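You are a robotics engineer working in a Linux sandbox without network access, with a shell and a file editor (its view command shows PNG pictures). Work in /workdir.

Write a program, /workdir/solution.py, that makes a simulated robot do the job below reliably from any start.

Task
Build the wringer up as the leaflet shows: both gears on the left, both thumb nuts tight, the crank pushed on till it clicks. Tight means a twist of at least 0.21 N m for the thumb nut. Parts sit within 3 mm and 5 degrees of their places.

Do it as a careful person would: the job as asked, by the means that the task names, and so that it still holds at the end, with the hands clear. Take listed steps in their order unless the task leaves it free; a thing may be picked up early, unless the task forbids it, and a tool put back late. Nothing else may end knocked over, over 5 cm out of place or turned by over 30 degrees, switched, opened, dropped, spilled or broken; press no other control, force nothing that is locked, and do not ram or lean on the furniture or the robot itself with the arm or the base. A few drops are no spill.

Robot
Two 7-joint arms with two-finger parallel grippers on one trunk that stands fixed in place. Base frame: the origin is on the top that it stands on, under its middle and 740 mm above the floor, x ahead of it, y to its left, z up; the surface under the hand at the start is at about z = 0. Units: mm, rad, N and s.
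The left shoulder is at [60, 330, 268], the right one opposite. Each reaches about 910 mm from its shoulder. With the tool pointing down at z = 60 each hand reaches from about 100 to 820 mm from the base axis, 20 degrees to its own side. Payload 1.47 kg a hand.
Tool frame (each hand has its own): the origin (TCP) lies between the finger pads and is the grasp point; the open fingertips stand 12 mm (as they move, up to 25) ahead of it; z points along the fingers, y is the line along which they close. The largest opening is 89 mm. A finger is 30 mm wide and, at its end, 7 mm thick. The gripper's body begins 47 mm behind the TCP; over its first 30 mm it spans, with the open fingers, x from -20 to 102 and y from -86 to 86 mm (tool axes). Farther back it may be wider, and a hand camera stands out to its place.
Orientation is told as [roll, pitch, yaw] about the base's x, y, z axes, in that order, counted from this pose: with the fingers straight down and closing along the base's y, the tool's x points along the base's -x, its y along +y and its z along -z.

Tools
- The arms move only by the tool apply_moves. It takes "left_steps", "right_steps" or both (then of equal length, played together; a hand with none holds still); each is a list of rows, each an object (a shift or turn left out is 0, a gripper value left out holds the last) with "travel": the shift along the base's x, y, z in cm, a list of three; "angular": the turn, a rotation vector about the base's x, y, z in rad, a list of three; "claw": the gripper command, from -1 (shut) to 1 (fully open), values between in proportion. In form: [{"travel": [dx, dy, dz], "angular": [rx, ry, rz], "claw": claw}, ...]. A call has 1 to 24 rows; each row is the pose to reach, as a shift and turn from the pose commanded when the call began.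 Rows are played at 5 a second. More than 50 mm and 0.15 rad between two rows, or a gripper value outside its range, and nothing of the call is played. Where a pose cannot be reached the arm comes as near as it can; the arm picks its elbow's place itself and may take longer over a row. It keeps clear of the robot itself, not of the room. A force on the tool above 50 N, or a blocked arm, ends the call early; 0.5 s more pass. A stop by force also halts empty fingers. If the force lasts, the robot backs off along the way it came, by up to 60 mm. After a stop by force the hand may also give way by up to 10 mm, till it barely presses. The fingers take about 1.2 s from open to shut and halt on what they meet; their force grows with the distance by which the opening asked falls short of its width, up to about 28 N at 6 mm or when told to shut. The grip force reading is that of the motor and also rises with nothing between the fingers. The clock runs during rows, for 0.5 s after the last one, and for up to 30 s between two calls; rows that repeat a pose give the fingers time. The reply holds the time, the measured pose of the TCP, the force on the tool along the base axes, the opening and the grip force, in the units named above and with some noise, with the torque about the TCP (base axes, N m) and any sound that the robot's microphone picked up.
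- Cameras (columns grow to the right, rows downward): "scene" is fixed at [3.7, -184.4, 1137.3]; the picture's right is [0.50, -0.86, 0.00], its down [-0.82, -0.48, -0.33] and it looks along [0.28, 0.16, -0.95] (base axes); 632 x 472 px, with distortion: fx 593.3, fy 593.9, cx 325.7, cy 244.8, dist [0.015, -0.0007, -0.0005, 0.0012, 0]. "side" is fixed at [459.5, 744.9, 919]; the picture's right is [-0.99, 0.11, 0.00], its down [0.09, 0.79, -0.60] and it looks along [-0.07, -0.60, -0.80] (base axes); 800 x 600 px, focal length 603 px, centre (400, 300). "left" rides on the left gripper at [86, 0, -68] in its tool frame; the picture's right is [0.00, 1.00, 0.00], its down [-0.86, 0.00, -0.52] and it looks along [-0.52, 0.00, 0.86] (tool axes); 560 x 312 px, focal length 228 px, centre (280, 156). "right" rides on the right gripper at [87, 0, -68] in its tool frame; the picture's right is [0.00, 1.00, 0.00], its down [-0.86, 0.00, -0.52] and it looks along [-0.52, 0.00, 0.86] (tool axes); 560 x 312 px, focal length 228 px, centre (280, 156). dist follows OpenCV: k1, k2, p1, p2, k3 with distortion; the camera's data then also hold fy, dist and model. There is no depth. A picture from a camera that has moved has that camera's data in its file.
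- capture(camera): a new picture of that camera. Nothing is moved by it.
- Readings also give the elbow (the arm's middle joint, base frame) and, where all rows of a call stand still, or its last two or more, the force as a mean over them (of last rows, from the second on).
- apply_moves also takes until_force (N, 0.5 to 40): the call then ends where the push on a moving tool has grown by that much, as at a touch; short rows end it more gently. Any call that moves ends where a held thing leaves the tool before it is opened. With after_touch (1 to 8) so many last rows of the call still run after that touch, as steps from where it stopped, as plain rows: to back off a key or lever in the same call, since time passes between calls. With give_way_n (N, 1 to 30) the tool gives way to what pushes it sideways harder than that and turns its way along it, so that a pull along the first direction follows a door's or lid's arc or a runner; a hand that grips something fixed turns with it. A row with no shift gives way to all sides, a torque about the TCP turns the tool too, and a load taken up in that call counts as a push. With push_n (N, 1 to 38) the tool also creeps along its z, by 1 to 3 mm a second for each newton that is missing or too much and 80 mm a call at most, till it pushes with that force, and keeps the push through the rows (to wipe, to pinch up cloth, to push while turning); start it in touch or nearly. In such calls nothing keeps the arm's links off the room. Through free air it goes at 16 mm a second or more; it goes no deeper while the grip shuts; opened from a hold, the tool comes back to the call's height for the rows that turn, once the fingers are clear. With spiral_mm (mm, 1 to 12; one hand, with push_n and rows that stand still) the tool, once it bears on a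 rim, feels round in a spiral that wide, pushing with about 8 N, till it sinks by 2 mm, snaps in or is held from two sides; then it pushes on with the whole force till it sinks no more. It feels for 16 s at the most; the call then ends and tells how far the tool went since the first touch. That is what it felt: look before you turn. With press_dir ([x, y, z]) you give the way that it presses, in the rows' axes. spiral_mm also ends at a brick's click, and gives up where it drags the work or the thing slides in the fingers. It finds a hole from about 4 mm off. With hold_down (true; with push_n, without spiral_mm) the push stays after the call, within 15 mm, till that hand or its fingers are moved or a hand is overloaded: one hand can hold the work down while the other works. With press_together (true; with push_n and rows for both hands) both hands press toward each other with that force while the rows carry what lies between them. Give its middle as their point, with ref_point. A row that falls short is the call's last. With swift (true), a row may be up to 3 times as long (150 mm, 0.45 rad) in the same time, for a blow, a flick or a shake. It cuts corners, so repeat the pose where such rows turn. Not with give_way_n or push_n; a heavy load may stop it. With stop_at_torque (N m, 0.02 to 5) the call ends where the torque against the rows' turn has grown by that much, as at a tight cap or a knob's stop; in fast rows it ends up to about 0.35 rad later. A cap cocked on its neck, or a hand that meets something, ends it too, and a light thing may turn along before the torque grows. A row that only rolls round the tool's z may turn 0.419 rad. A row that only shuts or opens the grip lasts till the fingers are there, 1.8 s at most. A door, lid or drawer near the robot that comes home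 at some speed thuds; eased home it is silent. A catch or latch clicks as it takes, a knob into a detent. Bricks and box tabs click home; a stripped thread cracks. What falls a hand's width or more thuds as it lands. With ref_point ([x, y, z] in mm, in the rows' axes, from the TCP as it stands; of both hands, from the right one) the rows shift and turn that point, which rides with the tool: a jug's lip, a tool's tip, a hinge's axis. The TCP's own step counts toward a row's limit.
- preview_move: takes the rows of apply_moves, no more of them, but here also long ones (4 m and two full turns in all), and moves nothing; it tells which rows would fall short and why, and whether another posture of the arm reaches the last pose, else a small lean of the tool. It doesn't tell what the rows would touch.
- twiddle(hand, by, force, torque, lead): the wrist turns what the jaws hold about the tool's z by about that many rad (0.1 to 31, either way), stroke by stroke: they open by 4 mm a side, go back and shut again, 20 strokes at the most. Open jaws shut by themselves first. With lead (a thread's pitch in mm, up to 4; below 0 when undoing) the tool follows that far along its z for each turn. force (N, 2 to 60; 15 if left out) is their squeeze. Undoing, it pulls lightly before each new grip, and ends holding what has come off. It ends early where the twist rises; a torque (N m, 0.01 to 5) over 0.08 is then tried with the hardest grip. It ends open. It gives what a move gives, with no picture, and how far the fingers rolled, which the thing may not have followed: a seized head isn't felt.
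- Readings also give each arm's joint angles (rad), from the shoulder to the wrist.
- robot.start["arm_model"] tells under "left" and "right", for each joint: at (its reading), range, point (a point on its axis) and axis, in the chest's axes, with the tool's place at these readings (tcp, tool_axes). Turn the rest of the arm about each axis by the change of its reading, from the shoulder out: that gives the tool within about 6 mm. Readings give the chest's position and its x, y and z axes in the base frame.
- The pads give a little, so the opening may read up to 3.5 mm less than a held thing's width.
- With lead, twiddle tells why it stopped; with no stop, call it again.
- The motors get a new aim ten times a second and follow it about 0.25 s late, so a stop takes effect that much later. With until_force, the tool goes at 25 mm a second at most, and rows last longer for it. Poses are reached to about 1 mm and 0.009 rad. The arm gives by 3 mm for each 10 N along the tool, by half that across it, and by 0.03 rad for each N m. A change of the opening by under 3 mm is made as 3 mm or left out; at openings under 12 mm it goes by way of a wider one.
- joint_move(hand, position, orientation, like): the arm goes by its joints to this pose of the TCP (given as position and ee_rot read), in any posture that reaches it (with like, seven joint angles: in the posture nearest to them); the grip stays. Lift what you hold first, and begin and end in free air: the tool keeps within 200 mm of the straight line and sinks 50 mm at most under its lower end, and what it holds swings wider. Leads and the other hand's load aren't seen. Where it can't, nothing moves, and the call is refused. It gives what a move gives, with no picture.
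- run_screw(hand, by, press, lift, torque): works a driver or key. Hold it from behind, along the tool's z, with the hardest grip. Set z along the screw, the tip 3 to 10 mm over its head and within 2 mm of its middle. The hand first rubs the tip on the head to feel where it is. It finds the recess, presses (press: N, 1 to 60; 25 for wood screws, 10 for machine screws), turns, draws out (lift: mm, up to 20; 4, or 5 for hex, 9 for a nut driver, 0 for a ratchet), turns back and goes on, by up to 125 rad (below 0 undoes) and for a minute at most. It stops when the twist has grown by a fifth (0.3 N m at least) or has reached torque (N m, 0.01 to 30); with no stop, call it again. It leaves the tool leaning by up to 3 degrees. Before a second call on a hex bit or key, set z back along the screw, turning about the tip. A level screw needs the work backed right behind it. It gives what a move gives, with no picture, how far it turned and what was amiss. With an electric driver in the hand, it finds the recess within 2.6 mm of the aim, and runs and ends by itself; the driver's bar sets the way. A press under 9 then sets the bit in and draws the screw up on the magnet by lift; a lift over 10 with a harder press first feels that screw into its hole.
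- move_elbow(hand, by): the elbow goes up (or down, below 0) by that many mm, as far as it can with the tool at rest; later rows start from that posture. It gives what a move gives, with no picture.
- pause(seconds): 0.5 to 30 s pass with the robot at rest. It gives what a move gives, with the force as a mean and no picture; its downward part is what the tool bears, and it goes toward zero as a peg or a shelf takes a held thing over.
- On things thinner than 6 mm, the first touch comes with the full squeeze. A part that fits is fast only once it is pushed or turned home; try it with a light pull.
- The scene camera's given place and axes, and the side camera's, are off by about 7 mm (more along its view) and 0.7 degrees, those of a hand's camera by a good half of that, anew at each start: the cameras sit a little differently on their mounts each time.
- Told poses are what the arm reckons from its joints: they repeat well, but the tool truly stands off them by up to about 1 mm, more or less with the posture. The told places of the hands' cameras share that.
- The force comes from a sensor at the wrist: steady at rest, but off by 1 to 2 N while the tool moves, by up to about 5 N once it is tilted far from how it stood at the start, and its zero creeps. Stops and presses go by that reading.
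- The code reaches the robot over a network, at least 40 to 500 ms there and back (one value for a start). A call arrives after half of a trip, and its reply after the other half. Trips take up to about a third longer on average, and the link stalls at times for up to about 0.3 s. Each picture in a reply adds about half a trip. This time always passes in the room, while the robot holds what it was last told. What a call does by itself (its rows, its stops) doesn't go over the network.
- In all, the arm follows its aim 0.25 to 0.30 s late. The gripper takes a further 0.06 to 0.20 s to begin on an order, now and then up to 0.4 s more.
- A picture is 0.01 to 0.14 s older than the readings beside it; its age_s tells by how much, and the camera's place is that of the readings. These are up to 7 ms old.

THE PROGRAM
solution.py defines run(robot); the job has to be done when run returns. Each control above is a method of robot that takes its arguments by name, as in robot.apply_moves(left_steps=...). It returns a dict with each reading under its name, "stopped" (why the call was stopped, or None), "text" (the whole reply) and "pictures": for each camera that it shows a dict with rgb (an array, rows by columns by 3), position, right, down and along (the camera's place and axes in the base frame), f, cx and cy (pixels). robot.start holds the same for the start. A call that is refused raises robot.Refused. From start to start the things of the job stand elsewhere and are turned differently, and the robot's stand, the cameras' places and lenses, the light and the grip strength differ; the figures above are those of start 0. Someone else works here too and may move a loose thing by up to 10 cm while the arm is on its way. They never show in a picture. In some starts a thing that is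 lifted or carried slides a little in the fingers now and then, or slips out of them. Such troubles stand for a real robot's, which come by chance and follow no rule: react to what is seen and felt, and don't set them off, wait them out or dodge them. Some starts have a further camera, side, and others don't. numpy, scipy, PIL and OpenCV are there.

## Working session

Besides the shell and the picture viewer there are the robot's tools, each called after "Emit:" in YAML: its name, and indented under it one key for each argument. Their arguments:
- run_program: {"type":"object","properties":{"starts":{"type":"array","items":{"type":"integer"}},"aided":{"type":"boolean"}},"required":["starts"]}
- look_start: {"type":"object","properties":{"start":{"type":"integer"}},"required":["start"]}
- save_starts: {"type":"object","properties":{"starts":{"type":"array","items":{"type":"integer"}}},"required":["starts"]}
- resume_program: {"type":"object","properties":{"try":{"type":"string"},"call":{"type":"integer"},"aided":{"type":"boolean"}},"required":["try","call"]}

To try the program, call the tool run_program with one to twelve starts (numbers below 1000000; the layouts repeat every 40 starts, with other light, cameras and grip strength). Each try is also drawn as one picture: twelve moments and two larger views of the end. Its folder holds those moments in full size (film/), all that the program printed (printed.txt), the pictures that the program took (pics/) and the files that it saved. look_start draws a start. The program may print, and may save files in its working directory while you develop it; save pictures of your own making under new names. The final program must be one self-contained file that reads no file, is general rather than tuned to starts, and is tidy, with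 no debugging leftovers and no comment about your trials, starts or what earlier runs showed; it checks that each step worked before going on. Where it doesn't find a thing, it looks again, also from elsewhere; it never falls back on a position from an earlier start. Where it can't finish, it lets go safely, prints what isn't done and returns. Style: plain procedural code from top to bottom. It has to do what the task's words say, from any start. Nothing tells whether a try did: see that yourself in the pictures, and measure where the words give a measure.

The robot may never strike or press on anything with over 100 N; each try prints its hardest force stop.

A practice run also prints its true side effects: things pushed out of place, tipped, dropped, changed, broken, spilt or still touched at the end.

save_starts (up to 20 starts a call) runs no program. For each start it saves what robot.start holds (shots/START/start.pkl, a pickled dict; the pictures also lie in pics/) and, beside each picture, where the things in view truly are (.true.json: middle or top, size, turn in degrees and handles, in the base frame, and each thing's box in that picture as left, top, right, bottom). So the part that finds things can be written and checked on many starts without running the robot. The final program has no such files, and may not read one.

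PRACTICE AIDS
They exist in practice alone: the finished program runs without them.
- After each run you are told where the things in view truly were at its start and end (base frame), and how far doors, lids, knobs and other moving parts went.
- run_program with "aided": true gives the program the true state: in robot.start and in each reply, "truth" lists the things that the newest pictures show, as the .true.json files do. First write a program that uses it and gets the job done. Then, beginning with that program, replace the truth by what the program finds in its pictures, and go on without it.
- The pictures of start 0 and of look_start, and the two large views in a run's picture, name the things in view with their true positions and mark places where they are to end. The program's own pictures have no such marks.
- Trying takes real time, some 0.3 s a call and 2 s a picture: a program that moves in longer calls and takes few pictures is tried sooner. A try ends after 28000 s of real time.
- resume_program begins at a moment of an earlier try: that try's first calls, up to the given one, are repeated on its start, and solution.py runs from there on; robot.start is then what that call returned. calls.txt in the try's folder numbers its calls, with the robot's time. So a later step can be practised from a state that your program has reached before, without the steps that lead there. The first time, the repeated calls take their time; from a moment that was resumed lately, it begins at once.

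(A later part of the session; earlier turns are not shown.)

```bash
cd /workdir; ls; wc -l src/*; cat build.sh lib.py; cat src/00_head.py src/10_geom.py
```

```text
__pycache__
armfit.py
build.sh
c1.py
carve.py
carve2.py
colstat.py
frameP.pkl
grid.py
kin0.py
leaf.py
lib.py
maps.py
meas.py
mframe.py
mparts.py
pics
runs
shots
show.py
solution.py
src
start0
stats.py
t_det.py
t_plan0.py
tri.py
v
vox.pkl
x1.py
x2.py
x3.py
x4.py
x5.py
xlib.py
   33 src/00_head.py
  178 src/10_geom.py
  111 src/20_parts.py
  234 src/30_arm.py
  113 src/35_move.py
  325 src/40_see.py
  994 total
#!/bin/bash
# usage: build.sh [extra files...]  -> solution.py
cd /workdir; cat src/[0-9]*.py "$@" > solution.py; python3 -m py_compile solution.py && wc -l solution.py
# loads the source modules into one namespace for offline work
import glob,pickle,json,sys,os,time
import numpy as np
np.set_printoptions(suppress=True,precision=2,linewidth=200)
for _f in sorted(glob.glob('/workdir/src/[0-9]*.py')): exec(compile(open(_f).read(),_f,'exec'))
NAMES={k.name:k for k in KINDS}; NAMES['crank handle']=CRANK
def truth(s):
    th={}
    for f in glob.glob(f'/workdir/shots/{s}/pics/*.true.json'):
        for t in json.load(open(f))['things']: th[(t['name'],tuple(t['centre']))]=t
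    return list(th.values())
def start(s): return pickle.load(open(f'/workdir/shots/{s}/start.pkl','rb'))
def true_pose(t):
    n=t['name']; c=np.array(t['centre']); a=t['yaw']
    if n=='leaflet': return pose([*c[:2],0])@turn(Z,a+90)@shift(-96.5)
    k=NAMES[n]
    if k in(DRIVEN,TOP): return pose(c)@turn(Z,a+180)@shift(0,6.5 if k is DRIVEN else -2)
    if k is CRANK: return pose(c)@turn(Z,a)@shift(-35,35)@turn(Y,-90)
    return pose([*c[:2],t['foot_top_z'][0]])@turn(Z,a+90)
"""Builds the bench wringer in the order of its leaflet.

The hand cameras find the frame and the parts and fit solid models to their edges. One hand carries
each part to just above its place, both cameras measure it there against the frame, and it goes in
under a force guard. Lengths are in mm, poses are 4 x 4 matrices in the base frame.
"""
import functools
import itertools
from types import SimpleNamespace as Record

import cv2
import numpy as np
from scipy.ndimage import map_coordinates
from scipy.sparse.csgraph import shortest_path
from scipy.spatial.transform import Rotation

HANDS = ("left", "right")
OTHER = {"left": "right", "right": "left"}
X, Y, Z = np.eye(3)
FINGERS_DOWN = np.diag([-1.0, 1.0, -1.0])
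WIDE_OPEN = 89.0
EDGE_STEP = 1.2
BOTH = (1, -1)
PAIRS = list(itertools.product(BOTH, BOTH))
HOLE, STEEL, DARK, GREEN, BRASS, BLUE, RED, ORANGE, TAN, CREAM, WHITE = range(11)

world = Record()


class Setback(Exception):
    """A move or a step did not work out."""


# ---------------------------------------------------------------- poses and solids

def pose(position=(0, 0, 0), rotation=np.eye(3)):
    matrix = np.eye(4)
    matrix[:3, :3], matrix[:3, 3] = rotation, position
    return matrix


def shift(x=0, y=0, z=0):
    return pose((x, y, z))


def turn(axis, degrees):
    return pose(rotation=Rotation.from_rotvec(np.radians(degrees) * np.asarray(axis, float)).as_matrix())


def unit(vectors):
    vectors = np.asarray(vectors, float)
    return vectors / np.maximum(np.linalg.norm(vectors, axis=-1, keepdims=True), 1e-9)


def invert(matrix):
    return pose(-matrix[:3, 3] @ matrix[:3, :3], matrix[:3, :3].T)


def carry(matrix, points):
    return points @ matrix[:3, :3].T + matrix[:3, 3]


def nudge(matrix, change):
    """The pose after a shift and a turn in its own axes."""
    return matrix @ pose(change[:3], Rotation.from_rotvec(change[3:]).as_matrix())


def difference(start, end):
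    """The shift and the rotation vector, in base axes, from one pose to another."""
    return end[:3, 3] - start[:3, 3], Rotation.from_matrix(end[:3, :3] @ start[:3, :3].T).as_rotvec()


def apart(first, second):
    return float(np.linalg.norm(first[:3, 3] - second[:3, 3]))


def squared_up(columns):
    left, _, right = np.linalg.svd(np.column_stack(columns))
    return left @ right


def box(x0, x1, y0, y1, z0, z1, tint):
    low, high = np.array([x0, y0, z0], float), np.array([x1, y1, z1], float)
    return [*(low + high) / 2, *np.abs(high - low) / 2, -1, tint]


def rod(axis, a, b, radius, start, end, tint):
    """A cylinder along axis 0, 1 or 2; a and b are its other two coordinates."""
    return [*np.insert([float(a), b], axis, (start + end) / 2),
            *np.insert([float(radius), radius], axis, abs(end - start) / 2), axis, tint]


def solid(pieces):
    rows = np.array(pieces, float)
    centre, half, axis = rows[:, :3], rows[:, 3:6], rows[:, 6].astype(int)
    return Record(centre=centre, half=half, axis=axis, tint=rows[:, 7].astype(int),
                  round=(axis[:, None] >= 0) & (axis[:, None] != np.arange(3)),
                  low=(centre - half).min(0), high=(centre + half).max(0), balls=None, creases=None, hulls=None)


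def distance(shape, points):
    """Signed distance of points from a solid, in the solid's own axes."""
    offset = np.abs(points[:, None] - shape.centre)
    radial = np.sqrt((offset ** 2 * shape.round).sum(2, keepdims=True))
    over = np.where(shape.round, radial, offset) - shape.half
    outside = (np.maximum(over, 0) ** 2 * np.where(shape.round, 0.5, 1)).sum(2)
    return (np.sqrt(outside) + np.minimum(over.max(2), 0)).min(1)


def crossing(start, ray):
    """Where rays enter and leave the cube of half side one."""
    near, far = (-1 - start) / ray, (1 - start) / ray
    return np.maximum(np.minimum(near, far).max(-1), 0), np.minimum(np.maximum(near, far).min(-1), 1)


def blocked(shape, eye, points, grow=-0.2):
    """Which points the solid hides from the eye."""
    ray, size = eye - points + 1e-9, (shape.high - shape.low) / 2 + grow
    hit = np.less(*crossing((points - (shape.high + shape.low) / 2) / size, ray / size))
    half = np.maximum(shape.half + grow, 0.01)
    start, ray = (points[hit, None] - shape.centre) / half, ray[hit, None] / half
    enter, leave = crossing(start, ray)
    a, b = (ray * ray * shape.round).sum(2) + 1e-12, (ray * start * shape.round).sum(2)
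    gap = b * b - a * ((start * start * shape.round).sum(2) - 1)
    root = np.sqrt(np.maximum(gap, 0))
    hit[hit] = ((gap > 0) & (np.maximum(enter, (-b - root) / a) < np.minimum(leave, (-b + root) / a))).any(1)
    return hit


def balls(shape):
    """Rows of x, y, z and radius that fill a solid."""
    if shape.balls is None:
        rows = []
        for centre, half, curved, tint in zip(shape.centre, shape.half, shape.round, shape.tint):
            radius = half.min()
            if tint != HOLE:
                counts = np.ceil(2 * (half - radius) / max(1.4 * radius, 7)).astype(int) + 1
                grid = np.array(list(itertools.product(
                    *(np.linspace(radius - h, h - radius, n) for h, n in zip(half, counts)))))
                reach = np.linalg.norm(grid * curved, axis=1, keepdims=True)
                grid = np.where(curved, grid * np.minimum(1, (half - radius) / np.maximum(reach, 1e-6)), grid)
                rows += [[*(centre + point), radius] for point in grid]
        shape.balls = np.array(rows)
    return shape.balls


def hulls(shape):
    """For each piece, 24 points that span it."""
    if shape.hulls is None:
        ring = np.radians(np.arange(24) // 2 * 30)
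        drum = np.column_stack([np.tile(BOTH, 12), np.cos(ring), np.sin(ring)])
        cube = np.array(list(itertools.product(BOTH, repeat=3)) * 3)
        shape.hulls = np.array([centre + half * (cube if axis < 0 else np.roll(drum, axis, 1))
                                for centre, half, axis in zip(shape.centre, shape.half, shape.axis)])
    return shape.hulls


def spaced(half):
    count = max(int(2 * half / EDGE_STEP), 1)
    return ((np.arange(count) + 0.5) / count * 2 - 1)[:, None] * half


def edge_rows(points, along, outward, tint):
    return np.column_stack([points, *np.broadcast_arrays(along, outward, points)[:2], np.full(len(points), tint)])


def creases(shape):
    """Rows of point, direction, outward direction and tint along the solid's sharp edges."""
    if shape.creases is None:
        rows = []
        for centre, half, axis, tint in zip(shape.centre, shape.half, shape.axis, shape.tint):
            lines = []
            for index in range(3):
                along, first, second = np.roll(np.eye(3), -index, 0)
                if axis < 0:
                    lines += [(centre + spaced(half[index]) * along + (a * first + b * second) * half,
                               along, a * first, b * second) for a, b in PAIRS]
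                elif axis == index:
                    angles = spaced(np.pi * (half @ first)) / (half @ first)
                    radial = np.cos(angles) * first + np.sin(angles) * second
                    lines += [(centre + (radial + end * along) * half, np.cross(along, radial), radial, end * along)
                              for end in BOTH]
            for points, along, first, second in lines:
                sharp = sum(distance(shape, points + 0.08 * (a * first + b * second)) < 0 for a, b in PAIRS) == 1
                outward, shade = (-first, shape.tint[0]) if tint == HOLE else (unit(first + second), tint)
                rows.append(edge_rows(points, along, outward, shade)[sharp])
        shape.creases = np.vstack(rows)
    return shape.creases


def limbs(shape, eye):
    """The same rows along the lines where round pieces turn away from the eye."""
    rows = [np.zeros((0, 10))]
    for centre, half, axis, tint in zip(shape.centre, shape.half, shape.axis, shape.tint):
        along, first, second = np.roll(np.eye(3), -axis, 0)
        a, b = (eye - centre) @ first, (eye - centre) @ second
        if axis >= 0 and tint != HOLE and np.hypot(a, b) > 1.05 * (half @ first):
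            for angle in np.arctan2(b, a) + np.array(BOTH) * np.arccos((half @ first) / np.hypot(a, b)):
                radial = np.cos(angle) * first + np.sin(angle) * second
                rows.append(edge_rows(centre + spaced(half[axis]) * along + radial * half, along, radial, tint))
    return np.vstack(rows)


def corners(shape):
    return np.array(list(itertools.product(*zip(shape.low, shape.high))))


def middle(thing):
    return carry(thing.pose, (thing.shape.low + thing.shape.high) / 2)
```

```bash
cd /workdir; cat src/20_parts.py src/30_arm.py
```

```text
# ---------------------------------------------------------------- the things of the job

HALF_TURNS = [turn(Z, 0), turn(Z, 180)]
ALL_TURNS = [turn(Z, angle) for angle in range(0, 360, 30)]


def fingertip(width):
    """How far the fingertips stand ahead of the TCP at this opening."""
    return np.sqrt(55 ** 2 - (width / 2 - 9) ** 2) - 30


@functools.cache
def gripper(width, camera=True):
    tip, pad = fingertip(width), width / 2
    swing = np.arcsin((pad - 9) / 55) + 0.42
    pieces = []
    for side in BOTH:
        root, joint = np.array([pad + 11, tip - 45]), np.array([pad + 26, tip - 61])
        knuckle = np.array([35 + 51 * np.sin(swing), -91 + 51 * np.cos(swing)])
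        pieces += [box(-15.5, 15.5, side * pad, side * (pad + 7.5), tip - 39, tip, DARK),
                   box(-8.5, 8.5, side * (pad + 4), side * (pad + 13.5), tip - 45, tip - 10, DARK),
                   rod(0, side * root[0], root[1], 6.5, -13, 13, DARK)]
        pieces += [rod(0, side * y, z, 8, -8, 8, DARK)
                   for y, z in ((root + joint) / 2, joint, (joint + knuckle) / 2, knuckle)]
    pieces += [box(-21, 21, -52, 52, -59, -47, WHITE), box(-27, 27, -54, 54, -107, -53, WHITE),
               box(-38, 38, -50, 50, -165, -89, WHITE), box(-62, -32, -20, 20, -125, -83, DARK)]
    if camera:
        pieces += [box(72, 108, -16, 16, -100, -63, DARK), box(36, 80, -10, 10, -132, -95, DARK)]
    return solid(pieces)


def grasp(tips, closing, approach, width):
    """A way to hold a part: the tool's pose in the part's axes, with the fingertips' middle at tips."""
    closing, approach = unit(closing), unit(approach)
    axes = np.column_stack([np.cross(closing, approach), closing, approach])
    return Record(pose=pose(np.asarray(tips) - approach * fingertip(width), axes), width=width)


def channel(height):
    """The four flanges by which a fork or a block rides on the posts."""
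    return [box(a * 11, a * 18, b * 8, b * 11.5, 0, height, BRASS) for a, b in PAIRS]


def roller(tint, shaft_end):
    return [rod(1, 0, 0, 18, -92.5, 92.5, tint), rod(1, 0, 0, 6, -shaft_end, 123, STEEL),
            rod(1, 0, 0, 18.5, 122, 132, STEEL)]


def kind(name, tint, pieces, grasps=(), count=1, rests=(), twins=HALF_TURNS[:1], turns=360, rack=0, pinches=()):
    """A kind of thing, in the axes that it has in the wringer.

    grasps are those that can fit it; rests are the directions that can point down when it lies,
    the one that it is best fitted from first; twins are the turns that leave it as it is; turns is
    the range in degrees over which it looks different; rack is the height of its rack; pinches are
    the middle, the direction and the width of each pair of faces that the pads can hold.
    """
    return Record(name=name, tint=tint, shape=solid(pieces), grasps=list(grasps), count=count,
                  rests=[unit(down) for down in rests or [-Z]], twins=twins, turns=turns, rack=rack,
                  pinches=list(pinches))


FRAME = kind("frame", GREEN, [box(-62, 62, -126, 126, 0, 10, GREEN)] + [
    piece for s in BOTH for piece in (
        box(-27, 27, s * 103, s * 117, 9, 76, GREEN), box(-25, 25, s * 91.5, s * 95.5, 9, 15, GREEN),
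        box(s * 43.5, s * 47.5, -60, 60, 9, 15, GREEN), rod(2, 20, s * 110, 4, 159, 182, STEEL),
        rod(2, -20, s * 110, 4, 159, 173, STEEL))] + [
    piece for a, s in PAIRS for piece in (
        box(a * 13, a * 27, s * 103, s * 117, 75, 160, GREEN), box(a * 26, a * 76, s * 103, s * 117, 74, 88, GREEN),
        rod(2, a * 58, s * 110, 3, 87, 100, STEEL))])
LEAFLET = kind("leaflet", WHITE, [box(0, 3, -210, 210, 0, 299, WHITE)], rests=[(0.47, 0, -0.883)])
LEAFLET_STAND = solid([box(z * 0.53 - 5, 195, -212, 212, z, z + 27, WHITE) for z in range(0, 265, 27)])
CRADLE = solid([box(-27, 27, s * 52, s * 68, -30, 0, DARK) for s in BOTH] + [box(-37, 37, -70, 70, -30, -25, DARK)])
RACK = solid([box(-36, 36, s * 58, s * 76, -12, -0.5, DARK) for s in BOTH] + [box(-36, 36, -70, 70, -12, -8, DARK)])

PAN = kind("drip pan", WHITE,
           [box(-41, 41, -89, 89, 0, 2.5, WHITE)] + [box(s * 39, s * 42, -90, 90, 0, 20, WHITE) for s in BOTH]
           + [box(-42, 42, s * 87, s * 90, 0, 20, WHITE) for s in BOTH],
           [grasp((40.5, -12 * s, 7.5), s * X, -Z, 3) for s in BOTH], twins=HALF_TURNS, turns=180)
FORK = kind("bearing fork", BRASS,
            [box(-12, 12, -11.5, 11.5, 0, 6, BRASS)] + [box(s * 7, s * 12, -11.5, 11.5, 0, 50, BRASS) for s in BOTH]
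            + channel(50), [grasp((0, 0, 39.5), Y, -Z, 23)], count=2, rests=[-Z, X, Y, Z], twins=HALF_TURNS,
            turns=180, pinches=[((0, 0, 25), Y, 23), ((0, 0, 25), X, 36)])
ROLLER_GRASPS = [grasp((0, -10 * s, -8), s * X, -Z, 36) for s in BOTH]
DRIVEN = kind("driven roller", ORANGE, roller(ORANGE, 145), ROLLER_GRASPS, rack=12)
TOP = kind("top roller", CREAM, roller(CREAM, 128), ROLLER_GRASPS, rack=12)
BLOCK = kind("pressure block", BRASS,
             [box(-12, 12, -11.5, 11.5, 0, 12, BRASS), rod(2, 0, 0, 4, 11, 22, STEEL)] + channel(12),
             [grasp((0, 0, 5.5), Y, -Z, 23)], count=2, rests=[-Z, X, Y], twins=HALF_TURNS, turns=180,
             pinches=[((0, 0, 7), Y, 23), ((0, 0, 7), X, 36)])
SPRING = kind("pressure spring", BLUE, [rod(2, 0, 0, 8.4, 0, 18, BLUE), rod(2, 0, 0, 5, -0.12, 18.12, HOLE)],
              [grasp((0, 0, 7), Y, -Z, 17)], count=2, rests=[-Z, X], twins=ALL_TURNS, turns=0,
              pinches=[((0, 0, 9), Y, 17)])
BAR = kind("top bar", RED,
           [box(-28, 28, -122, 122, 0, 10, RED)] + [rod(2, a * 20, s * 110, 5, -0.12, 10.12, HOLE) for a, s in PAIRS],
           [grasp((0, 0, 0), s * X, -Z, 56) for s in BOTH], turns=180, rack=12)
NUT = kind("thumb nut", BRASS, [rod(2, 0, 0, 13.7, 0, 13, BRASS), rod(2, 0, 0, 4, -0.12, 13.12, HOLE)],
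           [grasp((0, 0, 3), Y, -Z, 27)], count=2, rests=[-Z, X], twins=ALL_TURNS, turns=0,
           pinches=[((0, 0, 6.5), Y, 27)])
BOARD = kind("feed board", TAN,
             [box(-21, 21, -122, 122, 0, 8, TAN)] + [rod(2, 0, s * 110, 4, -0.12, 8.12, HOLE) for s in BOTH],
             [grasp((0, 0, 1), s * X, -Z, 42) for s in BOTH], count=2, turns=180, rack=12)
CRANK = kind("crank", RED,
             [rod(1, 0, 0, 12, -22, 0, RED), box(-6.4, 6.4, -18.8, -5.8, -70, 0, RED),
              rod(1, 0, -70, 10, -19.5, -2, RED), rod(1, 0, -70, 9.5, -40, -19, DARK),
              rod(1, 0, -70, 11.5, -70, -39, DARK)],
             [grasp((0, -1 - 15.5 * np.sin(lean) - 3, -4 * np.sin(lean)), X, (0, np.cos(lean), -np.sin(lean)), 24)
              for lean in (0.2, 0.35, 0.5)],
             rests=[Y, X, -X], pinches=[((0, -55, -70), Z, 23), ((0, -11, 0), X, 24)])
KINDS = (PAN, FORK, DRIVEN, TOP, BLOCK, SPRING, BAR, NUT, BOARD, CRANK)


# ---------------------------------------------------------------- the arms and the room that they need

# Link, place from the shoulder with all joints at zero, and radius; the left arm is the mirror image.
ARM_BALLS = np.array([
    (0, 0, 0, -290, 68), (0, 0, 0, -230, 47), (0, 0, 0, -190, 47), (0, 0, 0, -150, 47), (1, 0, 0, -100, 47),
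    (1, 0, 5, -50, 51), (1, 0, 10, 0, 56), (2, 0, 68, 0, 57), (2, 0, 66, 55, 56), (2, 0, 55, 110, 55),
    (2, 0, 15, 155, 50), (2, 0, 0, 190, 48), (3, 5, 0, 225, 48), (3, 45, 10, 280, 55), (4, 52, -50, 293, 48),
    (4, 35, -52, 345, 46), (4, 0, -45, 395, 45), (4, -25, -5, 430, 47), (4, -25, 0, 465, 43),
    (5, -25, -20, 510, 32), (5, -25, -48, 550, 27), (5, -25, -48, 590, 28), (5, -25, -35, 635, 42),
    (6, -25, 20, 635, 45), (6, -65, 0, 632, 43), (6, -101, 0, 635, 45), (6, -101, 0, 675, 43),
    (6, -101, 0, 710, 41)])
ARM_LINKS = ARM_BALLS[:, 0]
MAST = solid([rod(2, 0, 0, 60, 0, 160, DARK), box(-90, 35, -45, 45, 150, 260, DARK)]
             + [rod(2, -25 - 0.25 * (z - 204), 0, 35, z - 40, z + 40, DARK) for z in range(280, 720, 80)]
             + [box(-250, 120, -260, 260, 760, 1200, DARK)])
TRANSIT_GAP = 25


def model_arm(start, hand):
    model, chest = start["arm_model"][hand], np.array(start["chest position"])
    axes, points = unit(model["axis"]), np.array(model["point"]) + chest
    twists = np.zeros((7, 4, 4))
    twists[:, :3, :3] = [np.cross(np.eye(3), axis) for axis in axes]
    twists[:, :3, 3] = np.cross(points, axes)
    arm = Record(axes=axes, points=points, twists=twists, at=np.array(model["at"]), shoulder=points[1],
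                 limits=np.array(model["range"]).T, tool=pose(model["tcp"] + chest, squared_up(model["tool_axes"])))
    places = ARM_BALLS[:, 1:4] * [1, -np.sign(arm.shoulder[1]), 1] + arm.shoulder
    upright = link_poses(arm, np.zeros((1, 7)))[0]
    arm.balls = np.array([[*carry(invert(upright[link]), place), 1] for link, place in zip(ARM_LINKS, places)])
    return arm


def link_poses(arm, joints):
    angles = (joints - arm.at)[:, :, None, None]
    steps = np.eye(4) + np.sin(angles) * arm.twists + (1 - np.cos(angles)) * (arm.twists @ arm.twists)
    links = np.tile(np.eye(4), (len(joints), 8, 1, 1))
    for index in range(7):
        links[:, index + 1] = links[:, index] @ steps[:, index]
    return links


def tool_poses(arm, joints):
    return link_poses(arm, joints)[:, 7] @ arm.tool


def jacobians(arm, joints):
    links = link_poses(arm, joints)
    tools = links[:, 7] @ arm.tool
    axes = (links[:, :7, :3, :3] @ arm.axes[:, :, None])[..., 0]
    points = (links[:, :7, :3, :3] @ arm.points[:, :, None])[..., 0] + links[:, :7, :3, 3]
    return tools, np.concatenate([np.cross(axes, tools[:, None, :3, 3] - points) / 300, axes], 2)


def solve(arm, target, joints, rounds, wrap=False):
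    """Moves each row of joints the shortest way to the tool pose; also tells which got there in good shape."""
    for _ in range(rounds):
        tools, columns = jacobians(arm, joints)
        error = np.hstack([(target[:3, 3] - tools[:, :3, 3]) / 300,
                           Rotation.from_matrix(target[:3, :3] @ tools[:, :3, :3].transpose(0, 2, 1)).as_rotvec()])
        square = columns.transpose(0, 2, 1) @ columns
        there = np.abs(error).max(1) < 1e-3
        if there.all():
            break
        step = (columns @ np.linalg.solve(square + 1e-3 * np.eye(6), error[..., None]))[..., 0]
        joints = joints + step * np.minimum(1, 0.5 / np.maximum(np.abs(step).max(1, keepdims=True), 1e-9))
        if wrap:
            joints[:, ::2] = (joints[:, ::2] + np.pi) % (2 * np.pi) - np.pi
            joints[:, 1::2] = np.clip(joints[:, 1::2], *arm.limits[:, 1::2])
    inside = ((joints > arm.limits[0] + 0.07) & (joints < arm.limits[1] - 0.07)).all(1)
    return joints, there & inside & (np.linalg.eigvalsh(square)[:, 0] > 0.1 ** 2)


def joints_of(hand):
    return np.array(world.reading[hand + "_joint angles"])


def tool_of(hand):
    angles = Rotation.from_euler("xyz", world.reading[hand + "_ee_rot"])
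    return pose(world.reading[hand + "_position"], angles.as_matrix() @ FINGERS_DOWN)


def opening_of(hand):
    return float(np.clip(world.reading[hand + "_gripper_width"], 0, WIDE_OPEN))


def hand_balls(width, load=None):
    """The balls of a gripper and of the part in it, in tool axes."""
    rows = balls(gripper(round(width)))
    if load is None:
        return rows
    held = balls(load.shape)
    return np.vstack([rows, np.column_stack([carry(load.grip, held[:, :3]), held[:, 3]])])


def placed_balls(hand, joints, rows):
    """The centres of an arm's balls, followed by those of its hand, for each row of joints; and their radii."""
    arm = world.arms[hand]
    links = link_poses(arm, joints)
    tools = links[:, 7] @ arm.tool
    own = (links[:, ARM_LINKS] @ arm.balls[:, :, None])[..., :3, 0]
    carried = rows[:, :3] @ tools[:, :3, :3].transpose(0, 2, 1) + tools[:, None, :3, 3]
    return np.concatenate([own, carried], 1), np.concatenate([ARM_BALLS[:, 4], rows[:, 3]])


def obstacles(without=None):
    loose = [part for part in world.parts if part is not without and part.hand is None]
    return world.fixtures + loose


def room(points, radii, things):
    """How far each ball stays from the table and from the things."""
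    flat, size = points.reshape(-1, 3), np.broadcast_to(radii, points.shape[:-1]).reshape(-1)
    free = flat[:, 2] - size
    for thing in things:
        local = carry(invert(thing.pose), flat)
        near = np.maximum(thing.shape.low - local, local - thing.shape.high).max(1) - size < 20
        if near.any():
            free[near] = np.minimum(free[near], distance(thing.shape, local[near]) - size[near])
    return free.reshape(points.shape[:-1])


def between(points, radii, others, other_radii):
    """The least gap between two sets of balls, for each row."""
    square = ((points ** 2).sum(-1)[..., None] + (others ** 2).sum(-1)[..., None, :]
              - 2 * points @ others.swapaxes(-1, -2))
    return (np.sqrt(np.maximum(square, 0)) - radii[:, None] - other_radii).min((-1, -2))


def hand_gaps(rows, gap):
    """The fingers may come as near as the gap; the rest of the hand keeps a little more."""
    return np.where((rows[:, 2] > -55) & (rows[:, 3] < 10), gap, max(gap, 4))


def hand_fits(tools, rows, things, gap):
    points = np.array([carry(tool, rows[:, :3]) for tool in tools])
    return room(points, rows[:, 3] + hand_gaps(rows, gap), things).min() >= 0


def other_arm(hand):
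    other = OTHER[hand]
    points, radii = placed_balls(other, joints_of(other)[None], hand_balls(opening_of(other), world.load[other]))
    return points[0], radii


def slack(hand, joints, rows, things, gap, company=None):
    """How much room is left beyond what is needed, for each row of joints."""
    points, radii = placed_balls(hand, joints, rows)
    links = np.concatenate([ARM_LINKS, np.full(len(rows), 7)])
    gaps = np.concatenate([np.full(len(ARM_LINKS), max(gap, 14)), hand_gaps(rows, gap)])
    moving = links > 1
    free = [room(points[:, moving], (radii + gaps)[moving], things).min(1)]
    for far, near, need in ((links >= 5, links <= 2, 8), (links == 4, links <= 1, 5),
                            (links == 7, (links == 3) | (links == 4), 8)):
        free.append(between(points[:, far], radii[far], points[:, near], radii[near]) - need)
    if company is None:
        company = ARM_BALLS[:7, 1:4] * [1, 0, 1] + world.arms[OTHER[hand]].shoulder, ARM_BALLS[:7, 4]
    free.append(between(points, radii, *company) - 30)
    return np.min(free, 0)


def posture(hand, path, rows, things, gap, company=None, spare=0.0):
    """The most comfortable joints that take the tool along the poses of path, or None.

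    spare is the turn in rad that the last joint has to have left to either side.
    """
    arm = world.arms[hand]
    wrist = path[-1][:3, 3] - 247 * path[-1][:3, 2] - arm.shoulder
    if np.linalg.norm(wrist) > 725 or not hand_fits(path, rows, things, gap):
        return None
    heading = np.arctan2(wrist[1], wrist[0]) * arm.axes[0, 2]
    seeds = np.array([(heading - 0.5 * swivel, -0.2, swivel, 1.9, roll, bend, spin)
                      for swivel in (0, 0.5, -0.5, 1.3, -1.3) for spin in (-2.1, 0, 2.1)
                      for roll, bend in ((0, 1.5), (1.6, 1.2), (-1.6, 1.2), (0, -0.8))])
    joints, good = solve(arm, path[-1], seeds, 25, wrap=True)
    track = [joints[good & (np.abs(joints[:, 6]) < arm.limits[1, 6] - spare)]]
    for target in path[-2::-1]:
        if len(track[0]):
            joints, good = solve(arm, target, track[0], 8)
            good &= np.abs(joints - track[0]).max(1) < 0.9
            track = [step[good] for step in [joints] + track]
    track = np.stack(track, 1)
    cost = (np.abs(track[:, -1]) @ [0.1, 0, 0.6, 0, 0.4, 0, 0.1]
            + 3 * np.maximum(0.35 - np.minimum(track - arm.limits[0], arm.limits[1] - track).min(1), 0).sum(1))
    for index in np.argsort(cost)[:20]:
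        if slack(hand, track[index], rows, things, gap, company).min() >= 0:
            return Record(hand=hand, track=track[index], cost=cost[index], rows=rows)
    return None


def route(hand, goal, barred):
    """Postures from here to the goal with clear, straight joint moves between them, or None."""
    arm, start = world.arms[hand], joints_of(hand)
    rows, things, company = hand_balls(opening_of(hand), world.load[hand]), obstacles(), other_arm(hand)
    nodes = [start, goal]
    for end, height in itertools.product((start, goal), (70, 180, 300)):
        nodes.append(solve(arm, shift(z=height) @ tool_poses(arm, end[None])[0], end[None], 10)[0][0])
    blend = world.dice.uniform(-0.1, 1.1, (300, 7))
    scatter = world.dice.normal(size=(300, 7)) * np.linspace(0.1, 0.9, 300)[:, None]
    nodes = np.clip(np.vstack([nodes, start + blend * (goal - start) + scatter]),
                    arm.limits[0] + 0.03, arm.limits[1] - 0.03)
    free = slack(hand, nodes, rows, things, TRANSIT_GAP, company)
    keep = np.flatnonzero((free >= 0) | (np.arange(len(nodes)) < 2))[:70]
    nodes, free = nodes[keep], np.minimum(free[keep], 0)
    lengths = np.linalg.norm((nodes[:, None] - nodes) * [1, 1, 1, 1, 0.7, 0.7, 0.4], axis=2) + 0.5
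    lengths[0, [any(np.allclose(node, bad, atol=0.02) for bad in barred) for node in nodes]] = np.inf

    @functools.cache
    def clear(first, second):
        sweep = np.abs(nodes[second] - nodes[first]) @ [600, 600, 500, 500, 300, 300, 130]
        share = np.linspace(0, 1, int(sweep / 25) + 3)
        joints = nodes[first] + share[:, None] * (nodes[second] - nodes[first])
        places = tool_poses(arm, joints)[:, :3, 3]
        if (np.linalg.norm(places - places[0] - share[:, None] * (places[-1] - places[0]), axis=1).max() > 170
                or places[:, 2].min() < min(places[0, 2], places[-1, 2]) - 35):
            return False
        covered = np.linalg.norm(places[:, None] - places[[0, -1]], axis=2)
        allowed = np.minimum((free[[first, second]] - 2 + 0.15 * covered).min(1), 0)
        return all((slack(hand, joints[part::4], rows, things, TRANSIT_GAP, company) >= allowed[part::4]).all()
                   for part in range(min(4, len(joints))))

    for _ in range(500):
        before = shortest_path(lengths, indices=0, return_predecessors=True)[1]
        if before[1] < 0:
            return None
        chain = [1]
        while chain[0]:
            chain.insert(0, before[chain[0]])
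        closed = next((leg for leg in itertools.pairwise(chain) if not clear(*sorted(leg))), None)
        if closed is None:
            return nodes[chain[1:]]
        lengths[closed] = lengths[closed[::-1]] = np.inf
    return None
```

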